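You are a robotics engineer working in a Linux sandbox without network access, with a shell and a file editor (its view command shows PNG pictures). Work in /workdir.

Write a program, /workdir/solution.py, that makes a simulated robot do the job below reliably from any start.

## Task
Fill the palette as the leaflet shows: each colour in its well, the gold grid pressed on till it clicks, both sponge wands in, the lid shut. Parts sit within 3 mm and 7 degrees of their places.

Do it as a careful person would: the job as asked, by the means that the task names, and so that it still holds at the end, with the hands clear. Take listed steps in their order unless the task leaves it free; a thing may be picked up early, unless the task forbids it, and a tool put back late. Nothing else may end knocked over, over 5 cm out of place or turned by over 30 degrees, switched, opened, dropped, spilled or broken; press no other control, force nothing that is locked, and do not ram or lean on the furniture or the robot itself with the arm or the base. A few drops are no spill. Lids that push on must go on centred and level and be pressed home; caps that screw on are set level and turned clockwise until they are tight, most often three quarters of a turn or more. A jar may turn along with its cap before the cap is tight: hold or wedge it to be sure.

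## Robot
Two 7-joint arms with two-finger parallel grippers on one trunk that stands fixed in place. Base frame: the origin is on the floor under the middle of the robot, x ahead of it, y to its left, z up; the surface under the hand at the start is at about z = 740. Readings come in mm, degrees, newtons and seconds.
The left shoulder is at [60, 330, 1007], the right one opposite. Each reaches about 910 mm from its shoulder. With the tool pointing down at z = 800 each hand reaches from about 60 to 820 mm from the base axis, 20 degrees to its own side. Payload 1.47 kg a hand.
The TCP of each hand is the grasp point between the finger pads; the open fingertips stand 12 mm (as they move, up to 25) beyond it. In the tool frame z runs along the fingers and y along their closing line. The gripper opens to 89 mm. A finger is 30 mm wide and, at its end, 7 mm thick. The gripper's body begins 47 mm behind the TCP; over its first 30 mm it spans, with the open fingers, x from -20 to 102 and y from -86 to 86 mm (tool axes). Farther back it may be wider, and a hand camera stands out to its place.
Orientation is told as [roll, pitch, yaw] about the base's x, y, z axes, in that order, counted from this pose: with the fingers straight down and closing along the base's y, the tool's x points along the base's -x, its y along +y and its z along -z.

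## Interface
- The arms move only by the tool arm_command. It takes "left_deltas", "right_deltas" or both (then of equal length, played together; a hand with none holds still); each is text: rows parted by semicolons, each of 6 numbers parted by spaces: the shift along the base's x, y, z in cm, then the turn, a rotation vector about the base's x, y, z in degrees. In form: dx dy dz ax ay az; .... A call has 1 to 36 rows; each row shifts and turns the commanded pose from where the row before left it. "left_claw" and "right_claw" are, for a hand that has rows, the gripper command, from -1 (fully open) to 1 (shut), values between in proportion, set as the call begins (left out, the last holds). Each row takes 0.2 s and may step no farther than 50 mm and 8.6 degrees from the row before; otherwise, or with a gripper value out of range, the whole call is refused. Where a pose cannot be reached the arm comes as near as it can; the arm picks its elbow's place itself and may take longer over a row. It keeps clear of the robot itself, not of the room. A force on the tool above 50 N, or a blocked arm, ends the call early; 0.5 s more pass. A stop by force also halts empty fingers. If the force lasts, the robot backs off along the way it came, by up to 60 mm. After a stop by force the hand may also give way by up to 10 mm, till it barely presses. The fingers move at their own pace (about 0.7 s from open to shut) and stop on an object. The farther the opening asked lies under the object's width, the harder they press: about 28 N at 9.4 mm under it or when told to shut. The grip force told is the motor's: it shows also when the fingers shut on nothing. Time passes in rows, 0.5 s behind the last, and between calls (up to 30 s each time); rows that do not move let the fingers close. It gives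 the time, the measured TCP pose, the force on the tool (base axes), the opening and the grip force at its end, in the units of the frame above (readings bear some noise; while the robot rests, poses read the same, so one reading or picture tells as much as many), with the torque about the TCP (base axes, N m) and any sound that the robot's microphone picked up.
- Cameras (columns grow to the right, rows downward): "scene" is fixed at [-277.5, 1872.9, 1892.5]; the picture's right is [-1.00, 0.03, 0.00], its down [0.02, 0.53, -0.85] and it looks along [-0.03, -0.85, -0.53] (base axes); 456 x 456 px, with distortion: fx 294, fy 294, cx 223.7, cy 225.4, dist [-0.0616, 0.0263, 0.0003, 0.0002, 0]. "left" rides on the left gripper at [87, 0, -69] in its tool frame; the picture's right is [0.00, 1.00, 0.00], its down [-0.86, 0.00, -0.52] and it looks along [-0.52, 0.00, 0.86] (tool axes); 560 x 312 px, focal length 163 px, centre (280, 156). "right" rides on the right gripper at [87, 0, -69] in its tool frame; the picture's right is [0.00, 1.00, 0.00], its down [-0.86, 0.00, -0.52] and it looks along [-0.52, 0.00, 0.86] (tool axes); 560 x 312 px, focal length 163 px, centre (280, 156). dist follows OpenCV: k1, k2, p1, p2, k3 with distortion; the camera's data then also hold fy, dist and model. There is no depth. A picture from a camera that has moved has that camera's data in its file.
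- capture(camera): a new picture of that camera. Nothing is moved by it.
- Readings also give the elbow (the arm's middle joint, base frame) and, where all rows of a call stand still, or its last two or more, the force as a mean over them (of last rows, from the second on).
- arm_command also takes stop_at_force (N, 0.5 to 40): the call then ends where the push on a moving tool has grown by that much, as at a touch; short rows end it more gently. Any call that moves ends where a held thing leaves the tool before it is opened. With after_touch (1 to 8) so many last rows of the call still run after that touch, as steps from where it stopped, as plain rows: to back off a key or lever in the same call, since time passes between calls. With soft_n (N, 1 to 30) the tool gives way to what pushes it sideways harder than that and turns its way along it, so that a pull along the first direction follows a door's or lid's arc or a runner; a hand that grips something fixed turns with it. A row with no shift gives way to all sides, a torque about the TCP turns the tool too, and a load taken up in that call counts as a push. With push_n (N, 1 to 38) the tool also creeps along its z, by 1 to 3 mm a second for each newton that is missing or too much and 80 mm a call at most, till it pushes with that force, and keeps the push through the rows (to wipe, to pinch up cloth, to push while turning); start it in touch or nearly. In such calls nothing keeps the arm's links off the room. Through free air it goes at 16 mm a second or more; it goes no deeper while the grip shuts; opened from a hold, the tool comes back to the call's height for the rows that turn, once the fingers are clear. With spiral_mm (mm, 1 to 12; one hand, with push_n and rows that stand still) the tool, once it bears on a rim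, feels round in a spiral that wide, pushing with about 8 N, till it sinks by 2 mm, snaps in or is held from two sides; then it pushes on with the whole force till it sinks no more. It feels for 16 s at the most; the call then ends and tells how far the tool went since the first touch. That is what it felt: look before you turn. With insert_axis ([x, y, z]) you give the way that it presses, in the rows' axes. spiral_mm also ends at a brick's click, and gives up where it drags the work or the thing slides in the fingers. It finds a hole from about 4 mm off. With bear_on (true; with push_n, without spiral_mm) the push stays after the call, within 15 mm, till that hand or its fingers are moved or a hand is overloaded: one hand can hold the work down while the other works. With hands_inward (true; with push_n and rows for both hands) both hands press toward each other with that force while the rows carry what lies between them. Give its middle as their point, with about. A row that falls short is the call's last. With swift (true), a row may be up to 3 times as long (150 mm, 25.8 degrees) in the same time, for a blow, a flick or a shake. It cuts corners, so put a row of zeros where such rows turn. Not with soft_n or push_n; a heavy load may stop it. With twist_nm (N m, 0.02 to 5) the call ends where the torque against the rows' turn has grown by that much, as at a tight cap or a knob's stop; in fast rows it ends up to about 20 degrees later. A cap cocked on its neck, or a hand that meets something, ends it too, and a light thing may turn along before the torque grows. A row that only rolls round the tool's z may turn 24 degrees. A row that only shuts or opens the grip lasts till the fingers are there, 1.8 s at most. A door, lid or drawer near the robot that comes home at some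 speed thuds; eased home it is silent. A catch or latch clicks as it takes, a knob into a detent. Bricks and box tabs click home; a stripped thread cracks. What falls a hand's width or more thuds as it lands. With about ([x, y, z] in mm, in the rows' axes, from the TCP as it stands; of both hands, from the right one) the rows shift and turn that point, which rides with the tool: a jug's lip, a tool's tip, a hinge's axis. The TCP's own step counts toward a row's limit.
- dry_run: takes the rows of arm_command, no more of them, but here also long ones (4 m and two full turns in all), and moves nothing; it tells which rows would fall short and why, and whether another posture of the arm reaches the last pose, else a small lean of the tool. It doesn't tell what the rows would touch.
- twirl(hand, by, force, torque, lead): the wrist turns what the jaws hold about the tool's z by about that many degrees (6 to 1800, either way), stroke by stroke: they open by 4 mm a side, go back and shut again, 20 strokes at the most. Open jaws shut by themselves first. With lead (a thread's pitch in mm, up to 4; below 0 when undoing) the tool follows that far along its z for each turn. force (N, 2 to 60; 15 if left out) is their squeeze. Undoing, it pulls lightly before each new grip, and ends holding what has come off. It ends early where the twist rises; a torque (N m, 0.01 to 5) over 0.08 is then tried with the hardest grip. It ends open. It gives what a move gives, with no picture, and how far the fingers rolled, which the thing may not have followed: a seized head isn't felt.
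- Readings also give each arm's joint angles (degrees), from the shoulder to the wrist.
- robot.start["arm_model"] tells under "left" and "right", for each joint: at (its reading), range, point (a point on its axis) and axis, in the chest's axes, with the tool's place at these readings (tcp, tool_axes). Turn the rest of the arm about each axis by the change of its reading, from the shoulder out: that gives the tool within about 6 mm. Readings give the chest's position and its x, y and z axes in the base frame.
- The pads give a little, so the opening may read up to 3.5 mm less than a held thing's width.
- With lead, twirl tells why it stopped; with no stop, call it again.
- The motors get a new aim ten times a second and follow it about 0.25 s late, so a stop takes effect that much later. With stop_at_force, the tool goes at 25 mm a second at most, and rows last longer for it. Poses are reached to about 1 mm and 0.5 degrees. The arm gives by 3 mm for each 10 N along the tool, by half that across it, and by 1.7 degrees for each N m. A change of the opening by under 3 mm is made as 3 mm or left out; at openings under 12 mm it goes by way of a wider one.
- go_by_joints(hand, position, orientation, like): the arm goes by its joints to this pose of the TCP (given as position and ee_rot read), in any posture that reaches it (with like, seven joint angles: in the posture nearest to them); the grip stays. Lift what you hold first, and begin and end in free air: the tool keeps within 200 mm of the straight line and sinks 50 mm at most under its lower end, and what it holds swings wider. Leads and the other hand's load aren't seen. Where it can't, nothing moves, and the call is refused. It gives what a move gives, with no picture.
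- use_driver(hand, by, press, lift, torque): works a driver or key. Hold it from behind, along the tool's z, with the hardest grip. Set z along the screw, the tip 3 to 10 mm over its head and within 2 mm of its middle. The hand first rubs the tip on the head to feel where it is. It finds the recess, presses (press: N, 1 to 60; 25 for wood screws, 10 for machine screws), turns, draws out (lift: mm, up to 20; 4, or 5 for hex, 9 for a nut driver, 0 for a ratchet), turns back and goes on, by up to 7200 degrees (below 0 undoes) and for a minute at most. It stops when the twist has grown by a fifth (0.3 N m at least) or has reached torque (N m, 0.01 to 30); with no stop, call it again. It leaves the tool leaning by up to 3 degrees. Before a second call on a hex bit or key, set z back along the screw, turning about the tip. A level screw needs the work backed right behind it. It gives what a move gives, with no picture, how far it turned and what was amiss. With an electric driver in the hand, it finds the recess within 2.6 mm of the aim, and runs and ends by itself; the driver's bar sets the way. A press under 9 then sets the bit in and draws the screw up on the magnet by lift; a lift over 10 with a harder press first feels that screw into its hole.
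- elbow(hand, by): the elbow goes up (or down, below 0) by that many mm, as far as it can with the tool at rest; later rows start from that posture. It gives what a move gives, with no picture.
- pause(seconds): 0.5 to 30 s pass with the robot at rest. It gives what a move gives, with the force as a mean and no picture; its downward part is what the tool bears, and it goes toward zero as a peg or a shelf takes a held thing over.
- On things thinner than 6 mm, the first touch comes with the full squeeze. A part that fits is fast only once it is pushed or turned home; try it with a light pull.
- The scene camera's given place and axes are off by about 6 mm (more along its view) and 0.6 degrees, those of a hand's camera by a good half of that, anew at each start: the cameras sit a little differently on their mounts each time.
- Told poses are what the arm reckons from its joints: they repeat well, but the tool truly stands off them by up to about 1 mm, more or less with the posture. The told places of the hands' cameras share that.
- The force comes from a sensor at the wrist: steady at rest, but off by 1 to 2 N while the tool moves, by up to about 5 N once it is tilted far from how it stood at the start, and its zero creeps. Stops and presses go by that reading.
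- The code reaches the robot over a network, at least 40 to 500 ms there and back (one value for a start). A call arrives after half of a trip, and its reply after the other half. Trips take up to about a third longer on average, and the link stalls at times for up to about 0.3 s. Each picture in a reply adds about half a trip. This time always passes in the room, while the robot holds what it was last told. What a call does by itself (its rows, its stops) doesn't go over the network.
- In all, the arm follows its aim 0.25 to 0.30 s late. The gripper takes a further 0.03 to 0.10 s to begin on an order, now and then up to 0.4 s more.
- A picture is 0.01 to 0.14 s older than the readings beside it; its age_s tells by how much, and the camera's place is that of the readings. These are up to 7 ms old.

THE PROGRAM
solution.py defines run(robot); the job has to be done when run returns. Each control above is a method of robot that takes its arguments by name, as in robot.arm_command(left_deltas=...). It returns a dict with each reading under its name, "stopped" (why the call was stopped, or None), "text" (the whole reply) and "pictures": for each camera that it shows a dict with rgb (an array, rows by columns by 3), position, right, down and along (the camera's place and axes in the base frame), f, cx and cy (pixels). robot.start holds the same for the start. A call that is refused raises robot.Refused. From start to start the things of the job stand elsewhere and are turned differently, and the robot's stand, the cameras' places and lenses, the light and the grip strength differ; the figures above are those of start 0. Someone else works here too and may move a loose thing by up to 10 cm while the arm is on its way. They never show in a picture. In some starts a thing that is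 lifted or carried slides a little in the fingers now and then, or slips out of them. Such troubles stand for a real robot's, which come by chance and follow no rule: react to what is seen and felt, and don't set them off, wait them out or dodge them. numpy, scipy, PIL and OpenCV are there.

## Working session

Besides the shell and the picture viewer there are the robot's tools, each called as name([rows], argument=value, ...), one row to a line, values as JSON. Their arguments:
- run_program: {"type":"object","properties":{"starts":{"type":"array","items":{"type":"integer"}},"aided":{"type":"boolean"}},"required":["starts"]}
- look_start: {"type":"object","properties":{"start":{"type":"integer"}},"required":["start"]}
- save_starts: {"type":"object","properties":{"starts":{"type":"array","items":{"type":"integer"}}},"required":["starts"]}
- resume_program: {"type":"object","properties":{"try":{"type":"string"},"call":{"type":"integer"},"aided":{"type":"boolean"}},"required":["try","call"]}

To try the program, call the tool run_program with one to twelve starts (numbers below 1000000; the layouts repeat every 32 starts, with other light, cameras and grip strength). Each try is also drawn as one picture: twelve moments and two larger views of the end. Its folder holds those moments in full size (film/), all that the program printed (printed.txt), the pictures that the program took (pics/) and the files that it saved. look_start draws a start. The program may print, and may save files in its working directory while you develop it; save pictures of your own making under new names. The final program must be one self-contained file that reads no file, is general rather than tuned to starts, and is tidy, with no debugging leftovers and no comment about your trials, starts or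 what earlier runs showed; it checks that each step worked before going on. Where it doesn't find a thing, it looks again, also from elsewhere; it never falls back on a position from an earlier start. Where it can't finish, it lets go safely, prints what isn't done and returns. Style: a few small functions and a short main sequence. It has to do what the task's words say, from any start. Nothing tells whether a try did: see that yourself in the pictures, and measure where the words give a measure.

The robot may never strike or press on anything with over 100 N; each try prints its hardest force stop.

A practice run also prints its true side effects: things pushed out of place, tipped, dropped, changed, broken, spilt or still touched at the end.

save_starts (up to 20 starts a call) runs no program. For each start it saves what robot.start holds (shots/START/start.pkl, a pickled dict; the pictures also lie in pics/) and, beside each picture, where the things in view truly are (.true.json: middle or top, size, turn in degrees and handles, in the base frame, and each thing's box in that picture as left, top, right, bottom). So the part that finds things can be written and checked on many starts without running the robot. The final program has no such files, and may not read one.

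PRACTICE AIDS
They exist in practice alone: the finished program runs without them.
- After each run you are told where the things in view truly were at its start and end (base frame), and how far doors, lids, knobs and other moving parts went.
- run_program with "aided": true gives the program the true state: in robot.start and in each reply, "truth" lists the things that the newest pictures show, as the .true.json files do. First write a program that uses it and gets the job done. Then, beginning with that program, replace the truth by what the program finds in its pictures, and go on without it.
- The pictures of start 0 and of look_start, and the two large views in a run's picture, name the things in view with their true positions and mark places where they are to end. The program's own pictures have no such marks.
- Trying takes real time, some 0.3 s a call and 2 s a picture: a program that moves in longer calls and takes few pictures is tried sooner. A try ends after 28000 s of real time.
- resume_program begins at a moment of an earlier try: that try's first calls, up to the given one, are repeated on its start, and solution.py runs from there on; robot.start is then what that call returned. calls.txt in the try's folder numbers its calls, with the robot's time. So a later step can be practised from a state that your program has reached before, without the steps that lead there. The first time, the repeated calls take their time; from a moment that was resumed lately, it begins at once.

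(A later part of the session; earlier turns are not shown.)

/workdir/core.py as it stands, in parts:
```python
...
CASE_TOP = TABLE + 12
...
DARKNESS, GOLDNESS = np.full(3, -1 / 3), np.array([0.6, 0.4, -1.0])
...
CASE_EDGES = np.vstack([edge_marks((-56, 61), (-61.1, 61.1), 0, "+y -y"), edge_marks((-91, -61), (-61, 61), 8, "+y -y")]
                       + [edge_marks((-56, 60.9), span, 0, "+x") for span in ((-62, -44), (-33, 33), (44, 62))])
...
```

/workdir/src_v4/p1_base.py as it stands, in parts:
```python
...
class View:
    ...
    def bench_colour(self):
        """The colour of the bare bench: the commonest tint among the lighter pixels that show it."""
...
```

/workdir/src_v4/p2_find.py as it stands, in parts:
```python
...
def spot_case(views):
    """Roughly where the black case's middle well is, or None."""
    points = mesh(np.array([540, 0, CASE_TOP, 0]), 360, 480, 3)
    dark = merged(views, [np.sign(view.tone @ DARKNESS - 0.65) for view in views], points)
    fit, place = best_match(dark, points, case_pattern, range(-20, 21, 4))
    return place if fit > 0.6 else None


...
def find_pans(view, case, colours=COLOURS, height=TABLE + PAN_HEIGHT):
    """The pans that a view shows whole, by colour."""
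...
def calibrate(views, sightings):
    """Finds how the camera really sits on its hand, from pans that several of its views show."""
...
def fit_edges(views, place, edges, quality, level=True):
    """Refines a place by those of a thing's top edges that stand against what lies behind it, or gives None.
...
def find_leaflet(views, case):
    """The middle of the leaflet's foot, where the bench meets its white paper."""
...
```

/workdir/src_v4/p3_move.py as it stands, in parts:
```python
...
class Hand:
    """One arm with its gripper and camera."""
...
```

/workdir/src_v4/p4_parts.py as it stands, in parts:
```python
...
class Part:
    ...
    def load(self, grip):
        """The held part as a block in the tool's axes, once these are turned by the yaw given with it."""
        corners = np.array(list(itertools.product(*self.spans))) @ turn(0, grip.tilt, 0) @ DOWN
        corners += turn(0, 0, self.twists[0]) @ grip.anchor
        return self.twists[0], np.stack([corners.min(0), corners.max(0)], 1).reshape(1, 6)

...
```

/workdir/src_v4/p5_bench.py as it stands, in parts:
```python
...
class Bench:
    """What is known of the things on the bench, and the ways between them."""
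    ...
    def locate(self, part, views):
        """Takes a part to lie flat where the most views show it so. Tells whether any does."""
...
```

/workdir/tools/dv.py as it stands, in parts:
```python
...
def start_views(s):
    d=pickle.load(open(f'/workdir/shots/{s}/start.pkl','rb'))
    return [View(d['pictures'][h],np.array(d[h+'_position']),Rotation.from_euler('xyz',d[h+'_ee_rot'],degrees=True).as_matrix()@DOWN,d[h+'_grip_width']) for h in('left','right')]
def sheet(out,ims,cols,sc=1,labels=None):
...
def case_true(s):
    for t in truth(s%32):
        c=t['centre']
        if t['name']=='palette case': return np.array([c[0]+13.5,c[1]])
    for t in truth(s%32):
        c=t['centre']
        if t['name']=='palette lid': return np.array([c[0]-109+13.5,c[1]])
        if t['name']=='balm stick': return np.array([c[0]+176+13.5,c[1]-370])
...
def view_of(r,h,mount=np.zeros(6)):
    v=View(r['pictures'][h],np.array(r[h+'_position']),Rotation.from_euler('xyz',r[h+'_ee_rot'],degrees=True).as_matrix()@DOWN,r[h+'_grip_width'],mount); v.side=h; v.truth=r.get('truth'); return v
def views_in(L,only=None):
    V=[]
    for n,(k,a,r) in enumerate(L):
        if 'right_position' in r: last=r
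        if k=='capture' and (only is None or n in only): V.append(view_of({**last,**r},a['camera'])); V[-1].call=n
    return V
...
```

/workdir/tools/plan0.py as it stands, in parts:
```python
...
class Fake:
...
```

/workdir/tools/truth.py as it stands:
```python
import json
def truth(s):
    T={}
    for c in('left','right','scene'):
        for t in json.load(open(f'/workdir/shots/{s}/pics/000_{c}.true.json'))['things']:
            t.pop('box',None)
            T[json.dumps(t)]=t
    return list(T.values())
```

```bash
cd /workdir; cat src/p6_steps.py
```

```text
# ---- The steps of the job ----

OVER_CASE = ("right", (25, 0, 90, 0))
LEFT_STOPS = (-110, 190, 200, 20), (20, 170, 220, 180), (-90, 180, 150, 100), (-20, 170, 120, 10)
RIGHT_STOPS = ((-90, -20, 210, -260), (40, -100, 220, -180), (-110, -60, 170, -100), (-20, -190, 200, -20),
               (-130, 0, 110, -10, (0, 15)), (0, 0, 90, 0))
STOPS = [("left", stop) for stop in LEFT_STOPS] + [("right", stop) for stop in RIGHT_STOPS]


def find_case(robot, hands):
    views = [hand.view_of(robot.start) for hand in hands.values()]
    right = hands["right"]
    for change in ((0, 70, 0, -30, 0, 0), (80, 0, 0, 30, 0, 0), (-120, 0, 0, 20, 0, 0), (0, 0, -40, -50, 0, 0)):
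        case = spot_case(views)
        if case is not None:
            return case
        right.follow([right.aim + change])
        views.append(right.look())
    raise Stuck("the palette is not to be found")


def tour(bench, stops):
    """The views from those stops (a side, and a pose or its terms in the case's axes) that the hands can get to."""
    views = []
    for side, stop in stops:
        try:
            bench.travel(bench.hands[side], bench.pose(*stop) if isinstance(stop, tuple) else stop, OPEN)
            views.append(bench.hands[side].look())
        except Trouble as trouble:
            print(trouble)
    return views


def survey(bench):
    """Looks the bench over from all sides, calibrates the cameras and finds the things."""
    views = []
    for side, hand in bench.hands.items():
        own = tour(bench, [stop for stop in STOPS if stop[0] == side])
        hand.mount = calibrate(own, [find_pans(view, bench.case) for view in own])
        views += own
    case = spot_case(views)
    case = None if case is None else fit_edges(views[-6:], case, CASE_EDGES, DARKNESS)
    if case is None:
        raise Trouble("the palette can't be measured")
    bench.case, bench.nest, bench.leaflet = case, case, find_leaflet(views, case)
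    for part in bench.parts:
        bench.locate(part, views)
    bench.rest = [wand.place for wand in bench.wands if wand.place is not None]
    return True


def look_for(bench, part):
    """Looks for a part from all round where it was lost, then from all over the bench, each time a little elsewhere."""
    near = bench.case if part.lost_at is None else part.lost_at
    near = at(np.array([*near[:3], 100 * part.searches]), 90 * (part.searches > 0))
    part.searches += 1
    views = tour(bench, bench.stops_round(near))
    twins = [(wand.place, 9) for wand in bench.wands if part in bench.wands and wand.place is not None]
    if views and part.search(views, near, partial(bench.vacant, twins)):
        return
    if bench.locate(part, tour(bench, STOPS)):
        return
    allowed = partial(bench.vacant, bench.pale_things())
    if not (views and part in bench.pans and part.search_upset(views, near, allowed, bench.tall_things())):
        raise Trouble(f"the {part.name} is not to be found")


def sight(bench, hand, part, distance, angle):
    """Where the hand's camera shows a part, if that is within a distance and an angle of its place. Else None."""
    view, place = hand.look(), part.place
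    bench.note_pans(view)
    for seen in bench.sightings(part, view, place[2]):
        if part.is_near(seen, place, distance, angle):
            return np.array([*seen[:3], place[3] + wrap(seen[3] - place[3], part.symmetry)])
    return None


def reach_down(hand, part, grip, place):
    """Lowers the open fingers round a part. Where it lies on the bench, they feel that and take their depth from it."""
    low = grip.pose(hand.side, place)
    spare = gaps(low, hand_blocks(part.approach), FLOOR)[0]
    low[2] -= 2 * (part.lie == ASKEW)
    grounded = spare < 4 and part.lie != ASKEW
    hand.follow([grip.pose(hand.side, place, CLEARANCE)], stride=12.0)
    if hand.touch(low - (0, 0, grounded * (spare + 5), 0, 0, 0), 4.0):
        above = hand.pose()[2] - low[2]
        if above > (3 if part.lie == FLAT else 7):
            raise Trouble(f"the fingers can't get down to the {part.name}")
        low[2] += above + (spare if grounded and above < 3 - spare else 0.7)
    hand.settle(low)


def take(bench, part):
    """Picks a part up. Gives the hand, and the grip and the place to go on with (None if it has to be laid aside)."""
    for hand, grip, put, goal in bench.picks(part, part.place):
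        hover = grip.pose(hand.side, part.place, HOVER)
        if bench.way(hand, hover, part.approach) is not None:
            break
    else:
        raise Trouble(f"there is no way to grip the {part.name}")
    bench.shunned.append((hand.side, hover))
    bench.travel(hand, hover, part.approach)
    place = sight(bench, hand, part, 7.0, 10.0) if part.lie == FLAT else part.place
    if place is None and part.lost_at is None:
        raise Trouble(f"the {part.name} is not where it was")
    if place is None:
        place, part.lie = part.place, ASKEW
    reach_down(hand, part, grip, place)
    if not part.fills(hand.grip(part.squeeze)):
        raise Trouble(f"the fingers missed the {part.name}")
    anchor = (place[:3] - hand.read("position")) @ hand.tool()
    anchor[part.centred_axes] = grip.anchor[part.centred_axes]
    hand.load, part.place, part.lost_at = (part, grip._replace(anchor=anchor)), None, None
    hand.follow([grip.pose(hand.side, place, HOVER)], stride=12.0)
    return hand, put and put._replace(anchor=anchor), goal


def release(hand, grip, place):
    """Lets the held part go at a place and draws the hand back."""
    part, hand.load = hand.load[0], None
    part.place, part.lie = place, FLAT if part.lie == ASKEW else part.lie
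    hand.grip(part.release)
    hand.follow([hand.aim + grip.pose(hand.side, place, HOVER) - grip.pose(hand.side, place)], stride=12.0)


def set_down(bench, hand, grip, spot):
    bench.fly(hand, grip.pose(hand.side, spot, HOVER))
    hand.touch(grip.pose(hand.side, spot, -5.0))
    release(hand, grip, spot)


def tip_over(bench, hand, pan):
    """Pushes the pan that the hand has just stood on its edge over onto its back."""
    middle = np.array([*pan.place[:2], TABLE + 20 + tip_of(0), hand.aim[3]])
    start, end = (make_pose(at(middle, x), middle[3]) for x in (38, 4))
    bench.fly(hand, start + (0, 0, HOVER, 0, 0, 0), 0.0)
    if not hand.touch(for_arm(hand.side, start)):
        hand.play(between(hand.aim, hand.aim + end - start, 2.0), stop_at_force=4.0)
    hand.draw_back(HOVER)
    pan.lose(pan.place)


def lay_aside(bench, hand):
    """Lays the held part on a clear spot of the bench, from where it can be taken anew."""
    part = hand.load[0]
    set_down(bench, hand, *bench.free_spot(hand, *hand.load))
    if part.lie == UPRIGHT:
        tip_over(bench, hand, part)


def lower_home(bench, hand, part, grip):
    """Lowers the held part into its home, and feels round for that if the part bears on something first.

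    The height at which the grid bears tells whether it is on the hinge or on the tray; it is then set off that.
    """
    back = 0.0
    for step in (1.4, 1.1, 0.8, 0.0):
        goal = part.goal(bench.case, back)
        hand.settle(grip.pose(hand.side, goal, CLEARANCE))
        low = grip.pose(hand.side, goal)
        hand.touch(make_pose([*low[:2], bench.case[2] + part.lowest + tip_of(part.width)], low[3]))
        above = hand.pose()[2] - low[2]
        if part is not bench.grid or above < 4.5:
            break
        back += step if above > 9 else -step
    for feels_left in (3, 2, 1, 0):
        if hand.pose()[2] < low[2] + part.seat_play:
            return
        if feels_left:
            hand.play([hand.aim] * 3, push_n=6.0, spiral_mm=4.0)
            hand.touch(hand.aim - (0, 0, 3, 0, 0, 0))
    raise Trouble(f"the {part.name} does not go in")


def seat(bench, hand, grip):
    """Carries the held part to its home, lets it go there and checks how it sits."""
    part = hand.load[0]
    bench.fly(hand, grip.pose(hand.side, part.goal(bench.case), HOVER))
    hand.follow([grip.pose(hand.side, part.goal(bench.case), CLEARANCE)], stride=12.0)
    view = hand.look()
    anchor = part.seen_held(view, grip.anchor)
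    if anchor is None or not part.fills(hand.opening()):
        raise Trouble(f"the {part.name} has moved in the fingers")
    if part in bench.pans:
        bench.remeasure([view])
    grip = grip._replace(anchor=anchor)
    lower_home(bench, hand, part, grip)
    release(hand, grip, part.goal(bench.case))
    hand.grip(part.approach)
    if sight(bench, hand, part, part.leeway, 5.0) is None:
        raise Trouble(f"the {part.name} does not sit right")
    part.seated = True


def press(bench, x, y, height, force):
    """Presses shut fingertips on what should stand so high over the case's top. Gives how much higher it does."""
    hand = bench.hands["right"]
    low = bench.pose(x, y, CASE_TOP - TABLE + height + tip_of(0), 0)
    bench.travel(hand, low + (0, 0, HOVER, 0, 0, 0), 0.0)
    hand.follow([low + (0, 0, 10, 0, 0, 0)], stride=12.0)
    hand.touch(low - (0, 0, 4, 0, 0, 0))
    hand.play([hand.aim] * 16, push_n=force)
    excess = hand.pose()[2] - low[2]
    hand.draw_back(HOVER)
    return excess


def lid_pose(bench, angle, behind, depth):
    """The right hand's pose with the lid's edge so deep between its fingers, and its middle so far behind the edge."""
    lean = turn(0, 0, bench.case[3]) @ (0, -20, 0)
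    offset = turn(*lean) @ turn(0, 0, bench.case[3]) @ (behind, 0, tip_of(24) - depth)
    return for_arm("right", make_pose(lid_edge(bench.case, angle) + offset, bench.case[3] - 90, lean))


def astride(bench, angle, push=0, depth=12.0):
    """The pose astride the standing lid: clear of it (push 0), drawing it on (-1) or pushing it back (1)."""
    slant = 12 * np.tan(np.radians(max(angle - 70, 0)))
    return lid_pose(bench, angle, {0: -slant / 2, -1: -10, 1: 10 - slant}[push], depth)


def over_lid(bench):
    """Takes the right hand over the lid's edge and measures how far the lid stands open."""
    hand = bench.hands["right"]
    for _ in range(2):
        bench.travel(hand, astride(bench, bench.lid, 0, -30.0), 24.0)
        angle = lid_angle(hand.look(), bench.case)
        if angle is not None and abs(angle - bench.lid) < 3:
            return hand
        bench.lid = angle or LID_OPEN + LID_UPRIGHT - bench.lid
    raise Trouble("the lid is not where it should be")


def swing_lid(bench, angle):
    """Sets the open lid upright, to get at what lies behind it, or leans it back again."""
    if abs(bench.lid - angle) < 5:
        return
    hand, push = over_lid(bench), np.sign(angle - bench.lid)
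    end = min(angle, LID_OPEN - 1)
    poses = [astride(bench, bench.lid), *(astride(bench, step, push) for step in np.linspace(bench.lid, end, 5)),
             astride(bench, end), astride(bench, end, 0, -30.0)]
    hand.prepare(poses)
    bench.lid = end
    hand.follow(poses, stride=6.0)
    over_lid(bench)


def shut_lid(bench):
    """Draws the lid on till it tips, eases it down on the front finger and lets it click shut."""
    hand = bench.hands["right"]
    if bench.lid and not bench.heard("click"):
        over_lid(bench)
        drawing = [astride(bench, bench.lid), *(astride(bench, step, -1) for step in np.linspace(bench.lid, 75, 5)),
                   lid_pose(bench, 65, 10, 12), lid_pose(bench, 55, 10, 12)]
        depths = {55: 13.4, 45: 13.4, 35: 13.4, 25: 12.4, 15: 10.4, 10: 8.4, 5: 6.4, 2: 4.4, 0: 1.4}
        easing = [lid_pose(bench, angle, 21, depth) for angle, depth in depths.items()]
        hand.prepare(drawing + easing)
        hand.follow(drawing, stride=8.0)
        bench.lid = 0.0
        hand.follow(easing, 45.0, 5.0)
        hand.follow([easing[-1] - (8, 0, 0, 0, 0, 0)], stride=2.0)
        hand.follow([hand.aim + (0, 0, 50, 0, 0, 0)])
    bench.lid = 0.0
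    if not bench.heard("click"):
        press(bench, -80, 0, 11.5, 12.0)
    return bench.heard("click")


def find_again(bench, part):
    """Finds a lost part. One that is in its home stays there; a pan has to feel so too."""
    look_for(bench, part)
    seems_in = part.lie == ASKEW and part.at_home(bench.case)
    if seems_in and (part not in bench.pans or press(bench, *part.home[:3], 5.0) < 2):
        part.place, part.lie, part.seated, part.lost_at = part.goal(bench.case), FLAT, True, None


def move(bench, part, homeward=True):
    """Takes a part to its home if it can go there in one grip, else to where that is easier."""
    hidden = bench.hidden(part)
    swing_lid(bench, LID_UPRIGHT if hidden else LID_OPEN)
    bench.wanted = part
    hand, grip, goal = take(bench, part)
    if hidden or not homeward or grip is None or part.lie in (ASKEW, UPRIGHT):
        lay_aside(bench, hand)
    elif part.lie == FACE_DOWN:
        set_down(bench, hand, grip, goal)
        tip_over(bench, hand, part)
    else:
        seat(bench, hand, grip)
    bench.wanted = None
    bench.shunned.pop()


def advance(bench, part):
    """Does the next thing that brings a part nearer to its home. Tells whether it is there.

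    Whatever part has fallen, or lies close behind the lid, is seen to first.
    """
    loose = [other for other in bench.parts if not other.seated]
    lost = [other for other in loose if other.place is None and (other is part or other.lost_at is not None)]
    if lost:
        find_again(bench, lost[0])
    elif not part.seated:
        known = [other for other in loose if other.place is not None]
        first = [*(other for other in known if other.lie != FLAT), *filter(bench.hidden, known), part][0]
        if bench.caged(first):
            move(bench, bench.grid, homeward=False)
            first.lose(first.place)
        else:
            move(bench, first)
    return part.seated


def check_pans(bench):
    """Measures the case anew, and takes any seated pan for lost that is not seen in its well."""
    for view in tour(bench, [OVER_CASE]):
        bench.remeasure([view])
        for pan in bench.pans:
            goal = pan.goal(bench.case)
            seen = pan.seen_in(view, bench.case, goal[2])
            if pan.seated and not any(pan.is_near(place, goal, pan.leeway, 7) for place in seen):
                pan.lose(goal)


def lay_grid(bench):
    """Goes on with the grid, and makes sure of the pans before each try. Tells whether it lies over them."""
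    grid = bench.grid
    if grid.place is not None and grid.lie == FLAT and not grid.seated:
        check_pans(bench)
    return all(advance(bench, part) for part in (*bench.pans, grid))


def fit_grid(bench):
    """Lays the grid over the pans and presses on its middle bars till it clicks. If it doesn't, takes it off again."""
    persist(bench, lay_grid)
    for x, force in ((-19, 30.0), (19, 34.0), (-19, 38.0)):
        if not bench.heard("snap"):
            press(bench, x, 0, 9.0, force)
    if bench.heard("snap"):
        bench.remeasure(tour(bench, [OVER_CASE]))
        return True
    bench.grid.lose(bench.case)
    look_for(bench, bench.grid)
    move(bench, bench.grid, homeward=False)
    return False


def recover(bench):
    """After a trouble, gets the hand clear and empty. A part that it does not hold has to be looked for."""
    hand, part = bench.active, bench.wanted
    if hand is None:
        return
    if hand.load:
        hand.grip(part.squeeze)
    if part is not None and not hand.holds():
        part.lose(hand.aim if part.place is None else part.place)
        hand.load, bench.wanted = None, None
        hand.grip(max(hand.opening() + 4, part.release))
    hand.draw_back(np.clip(HOVER - hand.room(hand.aim, bench.all_things())[0], 1, HOVER))
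    if hand.load:
        lay_aside(bench, hand)
    bench.wanted = None


def persist(bench, step, *arguments, tries=24):
    """Repeats a step till it tells that it is done. After a trouble it recovers first."""
    troubled = False
    for _ in range(tries):
        try:
            if troubled:
                recover(bench)
            troubled = False
            if step(bench, *arguments):
                return
        except Trouble as trouble:
            print(trouble)
            troubled = True
    raise Stuck("a step failed again and again")


def withdraw(bench):
    """Lets down what is still held, and leaves the right hand high over the palette and the left one aside."""
    hand = bench.active
    if hand.load:
        hand.touch(make_pose([*hand.aim[:2], TABLE], hand.aim[3], hand.aim[4:]))
        hand.grip(hand.load[0].release)
        hand.load = None
        hand.draw_back(HOVER)
    bench.travel(bench.hands["right"], bench.pose(10, 0, 215, 0), OPEN)
    return True


def run(robot):
    hands, bench = {side: Hand(robot, side) for side in SHOULDERS}, None
    try:
        bench = Bench(hands, find_case(robot, hands))
        persist(bench, survey, tries=2)
        for pan in bench.pans:
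            persist(bench, advance, pan)
        persist(bench, fit_grid, tries=4)
        for wand in bench.wands:
            persist(bench, advance, wand)
        persist(bench, shut_lid, tries=5)
    except (Stuck, Trouble) as reason:
        left = [f"the {part.name} is not in" for part in bench.parts if not part.seated] if bench else ["no part is in"]
        print(f"Not done, as {reason}:", ", ".join([*left, "the lid is not shut."]))
    if bench and bench.active:
        with suppress(Stuck):
            persist(bench, withdraw, tries=3)
```

```bash
cd /workdir; cat tools/dv.py; cat tools/devsol.py; ls runs/035_start1043 runs/035_start1043/pics | head -80; cat runs/035_start1043/printed.txt | head -50
```

```text
import sys,pickle,glob,os; sys.path[:0]=['/workdir','/workdir/tools']
import numpy as np,cv2
def build():
    s='\n\n'.join(open(f).read().rstrip('\n')+'\n' for f in sorted(glob.glob('/workdir/src/p*.py')))
    if open('/workdir/core.py').read()!=s: open('/workdir/core.py','w').write(s)
build()
from core import *
from truth import truth
def pkl_view(f,mount=np.zeros(6)):
    p=pickle.load(open(f,'rb')); v=View(p,p['tcp'],p['R'],p['w'],np.array(mount,float)); v.truth=p.get('truth'); return v
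def start_views(s):
    d=pickle.load(open(f'/workdir/shots/{s}/start.pkl','rb'))
    return [View(d['pictures'][h],np.array(d[h+'_position']),Rotation.from_euler('xyz',d[h+'_ee_rot'],degrees=True).as_matrix()@DOWN,d[h+'_grip_width']) for h in('left','right')]
def sheet(out,ims,cols,sc=1,labels=None):
    h=max(i.shape[0] for i in ims);w=max(i.shape[1] for i in ims);o=[]
    for k,i in enumerate(ims):
        i=np.clip(i,0,255).astype(np.uint8)
        if i.ndim==2:i=np.dstack([i]*3)
        b=np.zeros((h,w,3),np.uint8);b[:i.shape[0],:i.shape[1]]=i
        b=cv2.resize(b,None,fx=sc,fy=sc,interpolation=cv2.INTER_CUBIC if sc>=1 else cv2.INTER_AREA)
        if labels: cv2.putText(b,str(labels[k]),(3,14),0,.5,(255,255,0),1)
        o.append(b)
    while len(o)%cols:o.append(o[0]*0)
    cv2.imwrite(out,np.vstack([np.hstack(o[i:i+cols]) for i in range(0,len(o),cols)])[...,::-1])
def case_true(s):
    for t in truth(s%32):
        c=t['centre']
        if t['name']=='palette case': return np.array([c[0]+13.5,c[1]])
    for t in truth(s%32):
        c=t['centre']
        if t['name']=='palette lid': return np.array([c[0]-109+13.5,c[1]])
        if t['name']=='balm stick': return np.array([c[0]+176+13.5,c[1]-370])
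from rec import load
ORDER='cream yellow orange pink red brown green blue purple'.split()
TOURLOGS=[f'/workdir/runs/014_start{s}/log.pkl' for s in(4,7,15,17,25,26,29)]+[f'/workdir/runs/016_start{s}/log.pkl' for s in(0,8,11,21,28,47)]
def view_of(r,h,mount=np.zeros(6)):
    v=View(r['pictures'][h],np.array(r[h+'_position']),Rotation.from_euler('xyz',r[h+'_ee_rot'],degrees=True).as_matrix()@DOWN,r[h+'_grip_width'],mount); v.side=h; v.truth=r.get('truth'); return v
def views_in(L,only=None):
    V=[]
    for n,(k,a,r) in enumerate(L):
        if 'right_position' in r: last=r
        if k=='capture' and (only is None or n in only): V.append(view_of({**last,**r},a['camera'])); V[-1].call=n
    return V
def tour(f):
    L=load(f); V=views_in(L)
    T={}
    for k,a,r in L:
        for t in r.get('truth',[]):
            n=t['name'].split()[0] if 'pan' in t['name'] else t['name']
            if n=='sponge wand':
                n='wand0' if 'wand0' not in T or np.allclose(T['wand0']['centre'],t['centre'],atol=3) else 'wand1'
            T.setdefault(n,t)
    return V,T,L[0][2]
import sys,time; sys.path[:0]=['/workdir','/workdir/tools']
import core, numpy as np
from rec import Rec
import spy
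def run(robot):
    robot=Rec(robot); spy.install(core,robot)
    core.run(robot)
runs/035_start1043:
calls.txt
film
film.png
log.pkl
pics
printed.txt
solution.py
trace.txt

runs/035_start1043/pics:
000_left.json
000_left.png
000_right.json
000_right.png
000_scene.json
000_scene.png
008_left.json
008_left.png
011_left.json
011_left.png
013_left.json
013_left.png
016_left.json
016_left.png
024_right.json
024_right.png
027_right.json
027_right.png
029_right.json
029_right.png
032_right.json
032_right.png
034_right.json
034_right.png
037_right.json
037_right.png
041_right.json
041_right.png
057_right.json
057_right.png
068_right.json
068_right.png
075_right.json
075_right.png
077_right.json
077_right.png
080_right.json
080_right.png
082_right.json
082_right.png
086_left.json
086_left.png
089_left.json
089_left.png
091_left.json
091_left.png
093_left.json
093_left.png
1000_right.json
1000_right.png
1002_right.json
1002_right.png
1004_right.json
1004_right.png
1006_right.json
1006_right.png
1014_right.json
1014_right.png
1017_right.json
1017_right.png
1019_right.json
1019_right.png
101_right.json
101_right.png
1021_right.json
1021_right.png
1023_right.json
1023_right.png
1031_right.json
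[51] the cream pan does not sit right
[87] there is no way to grip the cream pan
[125] there is no way to grip the cream pan
[163] there is no way to grip the cream pan
[201] there is no way to grip the cream pan
[239] there is no way to grip the cream pan
[277] there is no way to grip the cream pan
[315] there is no way to grip the cream pan
[354] there is no way to grip the cream pan
[392] there is no way to grip the cream pan
[430] there is no way to grip the cream pan
[478] the fingers can't get down to the cream pan
[518] the yellow pan does not sit right
[889] there is no way to grip the cream pan
[1101] there is no way to grip the cream pan
[1139] Not done, as a step failed again and again: the cream pan is not in, the yellow pan is not in, the pink pan is not in, the gold grid is not in, the inner wand is not in, the outer wand is not in, the lid is not shut.
```

```bash
cd /workdir; cat > tools/t50.py <<'E'
from dv import *
L=load('/workdir/runs/035_start1043/log.pkl'); V=views_in(L,range(0,80))
for v in V: print(v.call,v.side,v.bench_colour(), (v.rgb.min(-1)>250).mean().round(2))
sheet('view/a.png',[v.rgb for v in V[2:14]],3,0.9,[f'{v.call} {v.side}' for v in V[2:14]])
E
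python tools/t50.py
```

```text
6 left [165. 160. 153.] 0.0
8 left [156. 150. 143.] 0.0
10 left [153. 148. 142.] 0.0
12 left [165. 160. 152.] 0.0
18 right [255. 255. 255.] 0.23
20 right [254. 254. 252.] 0.24
22 right [246. 249. 245.] 0.2
24 right [255. 255. 255.] 0.42
26 right [255. 255. 255.] 0.45
28 right [255. 255. 255.] 0.39
31 right [253. 254. 252.] 0.23
42 right [254. 255. 254.] 0.23
51 right [255. 255. 255.] 0.35
56 right [255. 255. 254.] 0.26
58 right [252. 254. 252.] 0.19
60 right [255. 255. 255.] 0.49
62 right [254. 255. 254.] 0.24
65 left [164. 158. 151.] 0.0
67 left [147. 142. 135.] 0.0
69 left [157. 152. 145.] 0.0
71 left [151. 146. 139.] 0.0
77 right [255. 255. 254.] 0.22
79 right [248. 250. 247.] 0.21
```

View /workdir/view/a.png

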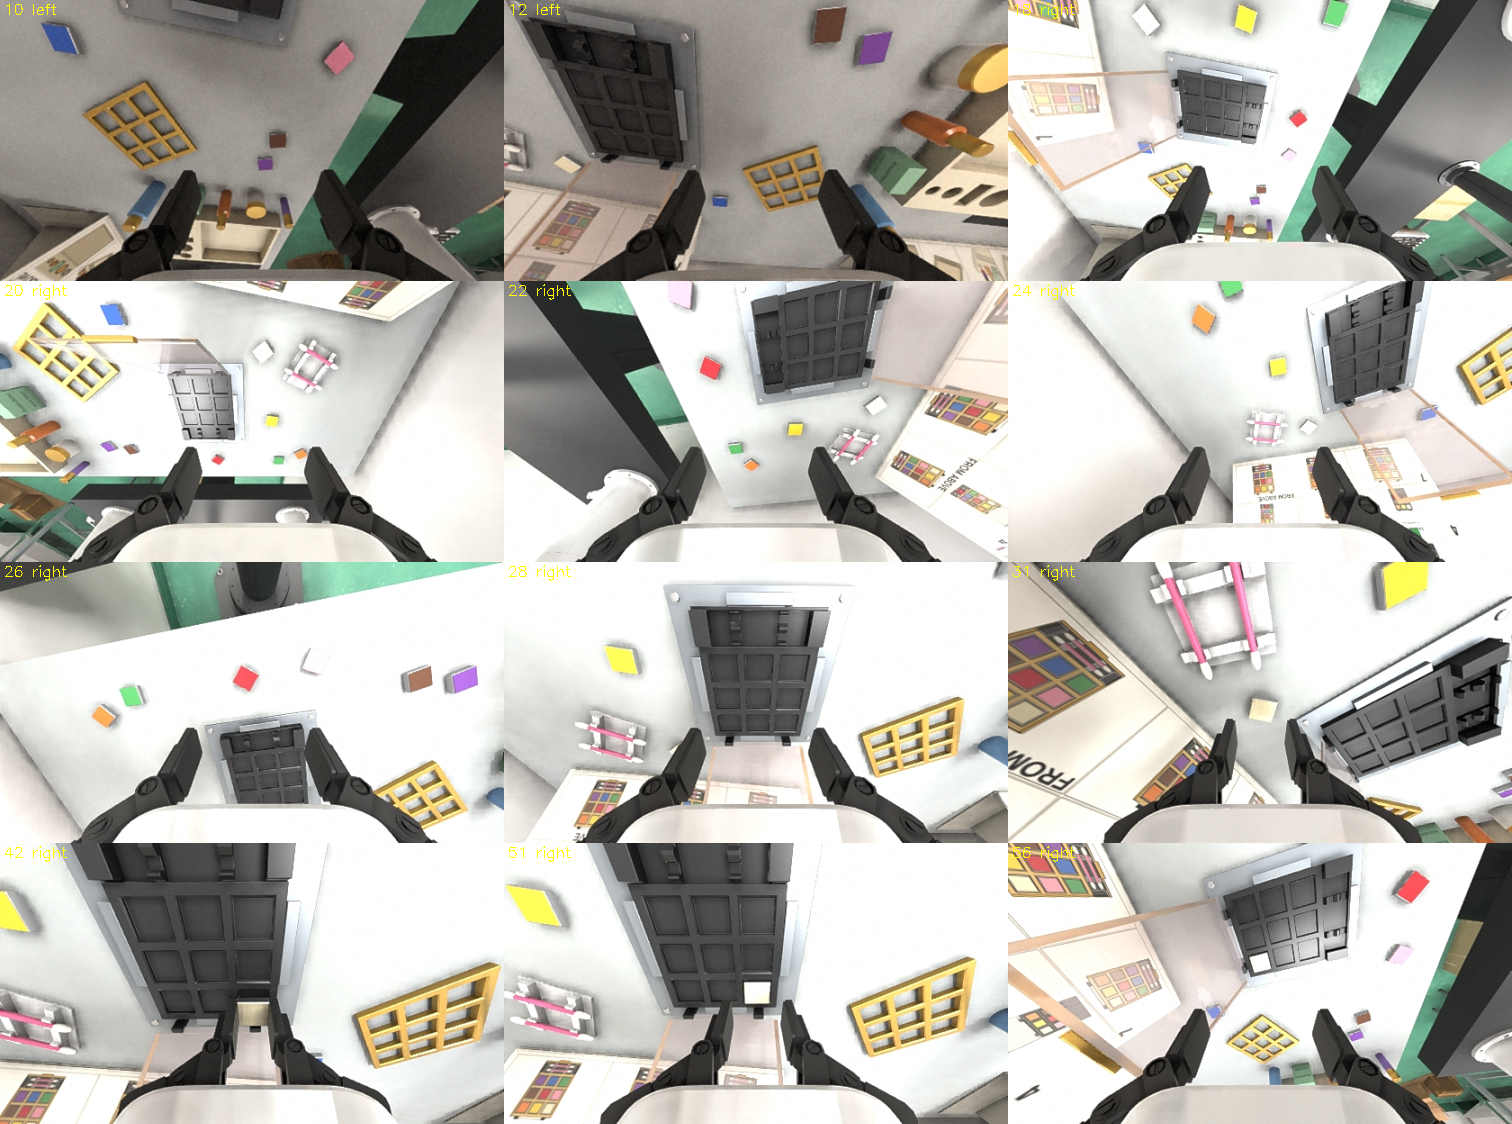

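```bash
cd /workdir; cat tools/t44.py
```

```text
from plan0 import *
np.set_printoptions(precision=0,suppress=True,linewidth=200)
for s in range(1000,1100):
    st=pickle.load(open(f'/workdir/shots/{s}/start.pkl','rb')); r=Fake(st)
    H={h:Hand(r,h) for h in('left','right')}
    V=[h.view_of(st) for h in H.values()]
    c=spot_case(V); tc=case_true(s)
    JL,JR=H['left'].read('joint angles'),H['right'].read('joint angles')
    pl,pr=H['left'].aim,H['right'].aim
    odd=abs(JL[2])>50 or abs(JR[2])>78 or pl[0]>500 or pl[1]>200 or np.linalg.norm((pl-pr)[:2])<300 or min(pl[2],pr[2])<970 or max(abs(JL[4]),abs(JR[4]))>50 or pr[0]<300 or pr[0]>530
    err=None if c is None else np.linalg.norm(c[:2]-tc)
    msg=''
    if c is not None:
        b=Bench(H,c)
        h=H['right']; spot=np.array([340,c[1]-260,1020]); g=for_arm('right',make_pose(spot,middle_yaw('right',spot)+100))
        if b.way(h,g) is None: msg+=' no park'
        h=H['left']
        if b.way(h,for_arm('left',b.pose(*LEFT_STOPS[0])),OPEN) is None: msg+=' no first stop'
    bc=[v.bench_colour() for v in V]
    if odd or err is None or err>8 or msg or min(x.min() for x in bc)<75 or max(x.max() for x in bc)>215: print(s,'err',err if err is None else round(err),pl[:4],JL,pr[:4],JR,*bc,msg)
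```

save_starts(starts=[1100,1101,1102,1103,1104,1105,1106,1107,1108,1109,1110,1111,1112,1113,1114,1115,1116,1117,1118,1119])

```text
shots/1100: start.pkl, pics/000_scene.true.json, pics/000_right.true.json, pics/000_left.true.json
shots/1101: start.pkl, pics/000_scene.true.json, pics/000_right.true.json, pics/000_left.true.json
shots/1102: start.pkl, pics/000_scene.true.json, pics/000_right.true.json, pics/000_left.true.json
shots/1103: start.pkl, pics/000_scene.true.json, pics/000_right.true.json, pics/000_left.true.json
shots/1104: start.pkl, pics/000_scene.true.json, pics/000_right.true.json, pics/000_left.true.json
shots/1105: start.pkl, pics/000_scene.true.json, pics/000_right.true.json, pics/000_left.true.json
shots/1106: start.pkl, pics/000_scene.true.json, pics/000_right.true.json, pics/000_left.true.json
shots/1107: start.pkl, pics/000_scene.true.json, pics/000_right.true.json, pics/000_left.true.json
shots/1108: start.pkl, pics/000_scene.true.json, pics/000_right.true.json, pics/000_left.true.json
shots/1109: start.pkl, pics/000_scene.true.json, pics/000_right.true.json, pics/000_left.true.json
shots/1110: start.pkl, pics/000_scene.true.json, pics/000_right.true.json, pics/000_left.true.json
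shots/1111: start.pkl, pics/000_scene.true.json, pics/000_right.true.json, pics/000_left.true.json
shots/1112: start.pkl, pics/000_scene.true.json, pics/000_right.true.json, pics/000_left.true.json
shots/1113: start.pkl, pics/000_scene.true.json, pics/000_right.true.json, pics/000_left.true.json
shots/1114: start.pkl, pics/000_scene.true.json, pics/000_right.true.json, pics/000_left.true.json
shots/1115: start.pkl, pics/000_scene.true.json, pics/000_right.true.json, pics/000_left.true.json
shots/1116: start.pkl, pics/000_scene.true.json, pics/000_right.true.json, pics/000_left.true.json
shots/1117: start.pkl, pics/000_scene.true.json, pics/000_right.true.json, pics/000_left.true.json
shots/1118: start.pkl, pics/000_scene.true.json, pics/000_right.true.json, pics/000_left.true.json
shots/1119: start.pkl, pics/000_scene.true.json, pics/000_right.true.json, pics/000_left.true.json
```

```bash
cd /workdir; cat > tools/t51.py <<'E'
from dv import *
import json
np.set_printoptions(precision=2,suppress=True,linewidth=200)
S=sorted(int(os.path.basename(p)) for p in glob.glob('shots/*'))
cache='tools/bright.json'; C=json.load(open(cache)) if os.path.exists(cache) else {}
for s in S:
    if str(s) not in C:
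        V=start_views(s)
        # the gripper's white body is lit the same way in all pictures
        C[str(s)]=[[float(v.bench_colour().mean()),float(v.rgb[295:310,230:330].mean()),float(np.ptp(np.log(v.bench_colour())))] for v in V]
json.dump(C,open(cache,'w'))
A=np.array([C[str(s)] for s in S])
print(len(S))
print(np.histogram(A[:,:,0],bins=range(40,270,10)))
r=np.log(A[:,1,0]/A[:,0,0]); print(r.std(),np.sort(r)[[0,1,2,3,-4,-3,-2,-1]])
o=np.argsort(A[:,:,0].max(1))[::-1][:6]; print([(S[i],A[i,:,0].round().tolist()) for i in o])
o=np.argsort(A[:,:,0].min(1))[:6]; print([(S[i],A[i,:,0].round().tolist()) for i in o])
E
python tools/t51.py
```

```text
152
(array([ 0,  0,  0,  0,  0,  0,  1,  7, 11, 38, 81, 94, 39, 23,  5,  2,  2,  0,  0,  0,  1,  0]), array([ 40,  50,  60,  70,  80,  90, 100, 110, 120, 130, 140, 150, 160, 170, 180, 190, 200, 210, 220, 230, 240, 250, 260]))
0.1303282564415943 [-0.34 -0.33 -0.32 -0.29  0.27  0.36  0.38  0.49]
[(1043, [153.0, 249.0]), (1060, [203.0, 147.0]), (21, [167.0, 201.0]), (1064, [168.0, 191.0]), (1062, [190.0, 150.0]), (1114, [190.0, 177.0])]
[(1045, [122.0, 100.0]), (20, [161.0, 114.0]), (1067, [135.0, 115.0]), (17, [118.0, 124.0]), (1063, [119.0, 174.0]), (1090, [119.0, 157.0])]
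```

```bash
cd /workdir; cat tools/rec.py tools/spy.py tools/sub.py; ls runs | tail -30 | tr '\n' ' '
```

```text
"""dev proxy: logs every call, pickles replies for offline replay; can replay the first calls of a log"""
import pickle,time,numpy as np
class Rec:
    def __init__(s,robot,name='log.pkl',replay=None,upto=0):
        s._r=robot; s.Refused=robot.Refused; s.f=open(name,'wb'); s.n=0; s.t=open('trace.txt','w')
        s.old=load(f'/workdir/runs/{replay}/log.pkl')[:upto+1] if replay else []
        s.start=s.old[0][2] if replay else robot.start; s.upto=upto; s.last=None
        pickle.dump(('start',{},s.start),s.f)
    def __getattr__(s,k):
        def call(**a):
            if s.n<s.upto:
                k0,a0,r=s.old[s.n+1]
                assert k0==k,(s.n+1,k0,k)
            else: r=getattr(s._r,k)(**a)
            s.n+=1; s.last=r
            pickle.dump((k,a,r),s.f); s.f.flush()
            h=a.get('hand') or a.get('camera') or ('left' if 'left_deltas' in a else 'right')
            if h+'_position' in r:
                n=len(a.get(h+'_deltas','').split(';'))
                o=' '.join(f"{x.replace('stop_at_force','saf').split('_')[-1]}={round(y,2)}" for x,y in a.items() if isinstance(y,(int,float)))
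                c=lambda v:str(v).replace(' ','')
                print(s.n,k[:3],h[0],n,o,r['clock'],c(r[h+'_position']),c(r[h+'_ee_rot']),'F'+c(r[h+'_contact_force']),'w',r[h+'_grip_width'],(r['stopped'] or '').replace('stopped in row','STOP')[:70],r.get('heard',''),'| J'+c([round(v) for v in r[h+'_joint angles']]),file=s.t,flush=True)
            else: print(s.n,k,h,r.get('text','')[:200].replace('\n',' '),file=s.t,flush=True)
            return r
        return call
def load(f):
    out=[]
    with open(f,'rb') as h:
        while True:
            try: out.append(pickle.load(h))
            except (EOFError,pickle.UnpicklingError): return out
"""dev: notes in trace.txt on entering the steps, and truth comparisons"""
import numpy as np,time,builtins
def install(core,robot):
    t=robot.t
    def note(*a): print('#',*a,file=t,flush=True)
    def pr(*a): builtins.print(f'[{robot.n}]',*a); note('PRINT',*a)
    core.print=pr
    def fmt(x):
        if isinstance(x,np.ndarray): return str(x.round(1).tolist())
        if isinstance(x,core.Grip): return f'G({fmt(x.anchor)},{x.twist},{x.tilt},{x.roll})'
        if isinstance(x,core.Part): return f'{x.name}@{fmt(x.place)}'
        if isinstance(x,core.Hand): return x.side
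        if isinstance(x,(tuple,list)): return '('+','.join(map(fmt,x))+')'
        if isinstance(x,(core.Bench,core.View)): return '.'
        if isinstance(x,float): return f'{x:.2f}'
        return str(x)
    def wrapf(owner,name,extra=None):
        f=getattr(owner,name)
        def g(*a,**k):
            note('>',name,*map(fmt,a)); t0=time.process_time()
            r=f(*a,**k); note('<',name,fmt(r),extra(*a) if extra else '',f'cpu {time.process_time()-t0:.1f}'); return r
        setattr(owner,name,g)
    for n in 'sight take release lay_aside lower_home seat press over_lid shut_lid recover lid_angle tip_over set_down check_pans'.split(): wrapf(core,n)
    wrapf(core,'look_for',lambda b,p:fmt(p)+' '+p.lie)
    wrapf(core,'survey',lambda b:fmt([b.case,b.leaflet,*b.parts]))
    wrapf(core.Bench,'remeasure',lambda b,*a:fmt(b.case))
    for c in(core.Pan,core.Wand): wrapf(c,'seen_held')
def sub(f,*pairs):
    f='/workdir/src/'+f; p=open(f).read()
    for a,b in zip(pairs[::2],pairs[1::2]):
        assert a in p,(f,a); p=p.replace(a,b)
    open(f,'w').write(p)
def cut(f,start,end,new):
    f='/workdir/src/'+f; p=open(f).read(); a=p.index(start); b=p.index(end,a) if end else len(p)
    open(f,'w').write(p[:a]+new+p[b:])
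028_start228 028_start232 028_start238 028_start241 028_start248 028_start252 029_start218 029_start221 029_start300 029_start301 029_start302 029_start303 029_start304 029_start305 029_start306 029_start307 029_start308 029_start309 035_start1001 035_start1035 035_start1038 035_start1043 035_start1045 035_start1054 035_start1060 035_start1063 035_start1064 035_start1071 035_start1081 035_start1091 
```

```bash
cd /workdir; cat > tools/t52.py <<'E'
from dv import *
import copy
from plan0 import Fake
level=float(sys.argv[2])
for f in sorted(glob.glob(f'runs/{sys.argv[1]}/log.pkl')):
    L=load(f); caps=[]; last=None
    for n,(k,a,r) in enumerate(L):
        if 'right_position' in r: last=r
        if k=='capture': caps.append((a['camera'],{**last,**r}))
        if len(caps)==10: break
    s=int(f.split('start')[1].split('/')[0]); st=L[0][2]
    ref=None; out=[]
    for bad in (None,'left','right'):
        V=[]
        for side in('left','right'):
            own=[]
            g=level/np.median([view_of(r,h).bench_colour().mean() for h,r in caps if h==side]) if side==bad else 1
            for h,r in caps:
                if h!=side: continue
                p=dict(r['pictures'][h]); p['rgb']=np.clip(p['rgb']*g,0,255)
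                own.append(view_of({**r,'pictures':{h:p}},h))
            case=np.array([*case_true(s),CASE_TOP,0])
            calibrate(own,[find_pans(v,case) for v in own]); V+=own
        c=spot_case(V); c=fit_edges(V[-6:],c,CASE_EDGES,DARKNESS)
        b=Bench({h:Hand(Fake(st),h) for h in('left','right')},c)
        for p in b.parts: b.locate(p,V)
        lf=find_leaflet(V,c)
        if bad is None: ref,rl=b,lf; continue
        msg=[p.name.split()[0]+('' if p.place is None else f'~{np.linalg.norm((p.place-q.place)[:2]):.0f}') for p,q in zip(b.parts,ref.parts) if q.place is not None and (p.place is None or (np.linalg.norm((p.place-q.place)[:2])>3 and 'wand' not in p.name))]
        out.append(f"{bad}: case {np.linalg.norm((b.case-ref.case)[:2]):.1f} leaf {lf[0]-rl[0]:.0f} {msg}")
    print(s,*out,flush=True)
E
python tools/t52.py '029_start30*' 280 & python tools/t52.py '035_start10[56789]*' 280 > /tmp/o2.txt; wait; cat /tmp/o2.txt
```

```text
300 left: case 0.0 leaf 0 [] right: case 0.1 leaf 0 []
301 left: case 0.0 leaf 0 [] right: case 0.2 leaf 0 ['yellow~132', 'orange']
302 left: case 0.0 leaf 0 ['pink'] right: case 0.0 leaf 0 ['yellow~278', 'orange']
303 left: case 0.0 leaf 0 [] right: case 0.2 leaf 0 ['cream', 'yellow~168', 'orange']
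304 left: case 0.0 leaf 0 ['gold~10'] right: case 0.2 leaf 0 ['yellow', 'orange']
305 left: case 0.0 leaf -2 [] right: case 0.4 leaf 0 ['yellow~95', 'orange~191', 'brown']
306 left: case 0.0 leaf 0 [] right: case 0.1 leaf -0 ['yellow~82', 'orange']
307 left: case 0.0 leaf 0 [] right: case 0.5 leaf -0 ['orange']
308 left: case 0.0 leaf 0 [] right: case 0.2 leaf 0 []
309 left: case 0.0 leaf 0 [] right: case 0.1 leaf 2 []
1054 left: case 0.0 leaf 0 [] right: case 0.7 leaf 3 []
1060 left: case 0.0 leaf 0 [] right: case 0.2 leaf 0 []
1063 left: case 0.0 leaf 0 [] right: case 0.2 leaf 0 ['yellow']
1064 left: case 0.0 leaf -2 ['purple'] right: case 0.4 leaf -2 ['yellow~172', 'orange']
1071 left: case 0.0 leaf 0 [] right: case 0.2 leaf 0 ['cream', 'yellow~169', 'orange']
1081 left: case 0.0 leaf 0 [] right: case 0.2 leaf 2 ['yellow~140', 'orange~234', 'brown']
1091 left: case 0.0 leaf 0 [] right: case 0.4 leaf 0 ['yellow~321', 'orange']/workdir/core.py:263: RuntimeWarning: invalid value encountered in divide
  cover = (tints - outside) @ (inside - outside) / np.sum((inside - outside) ** 2)
```

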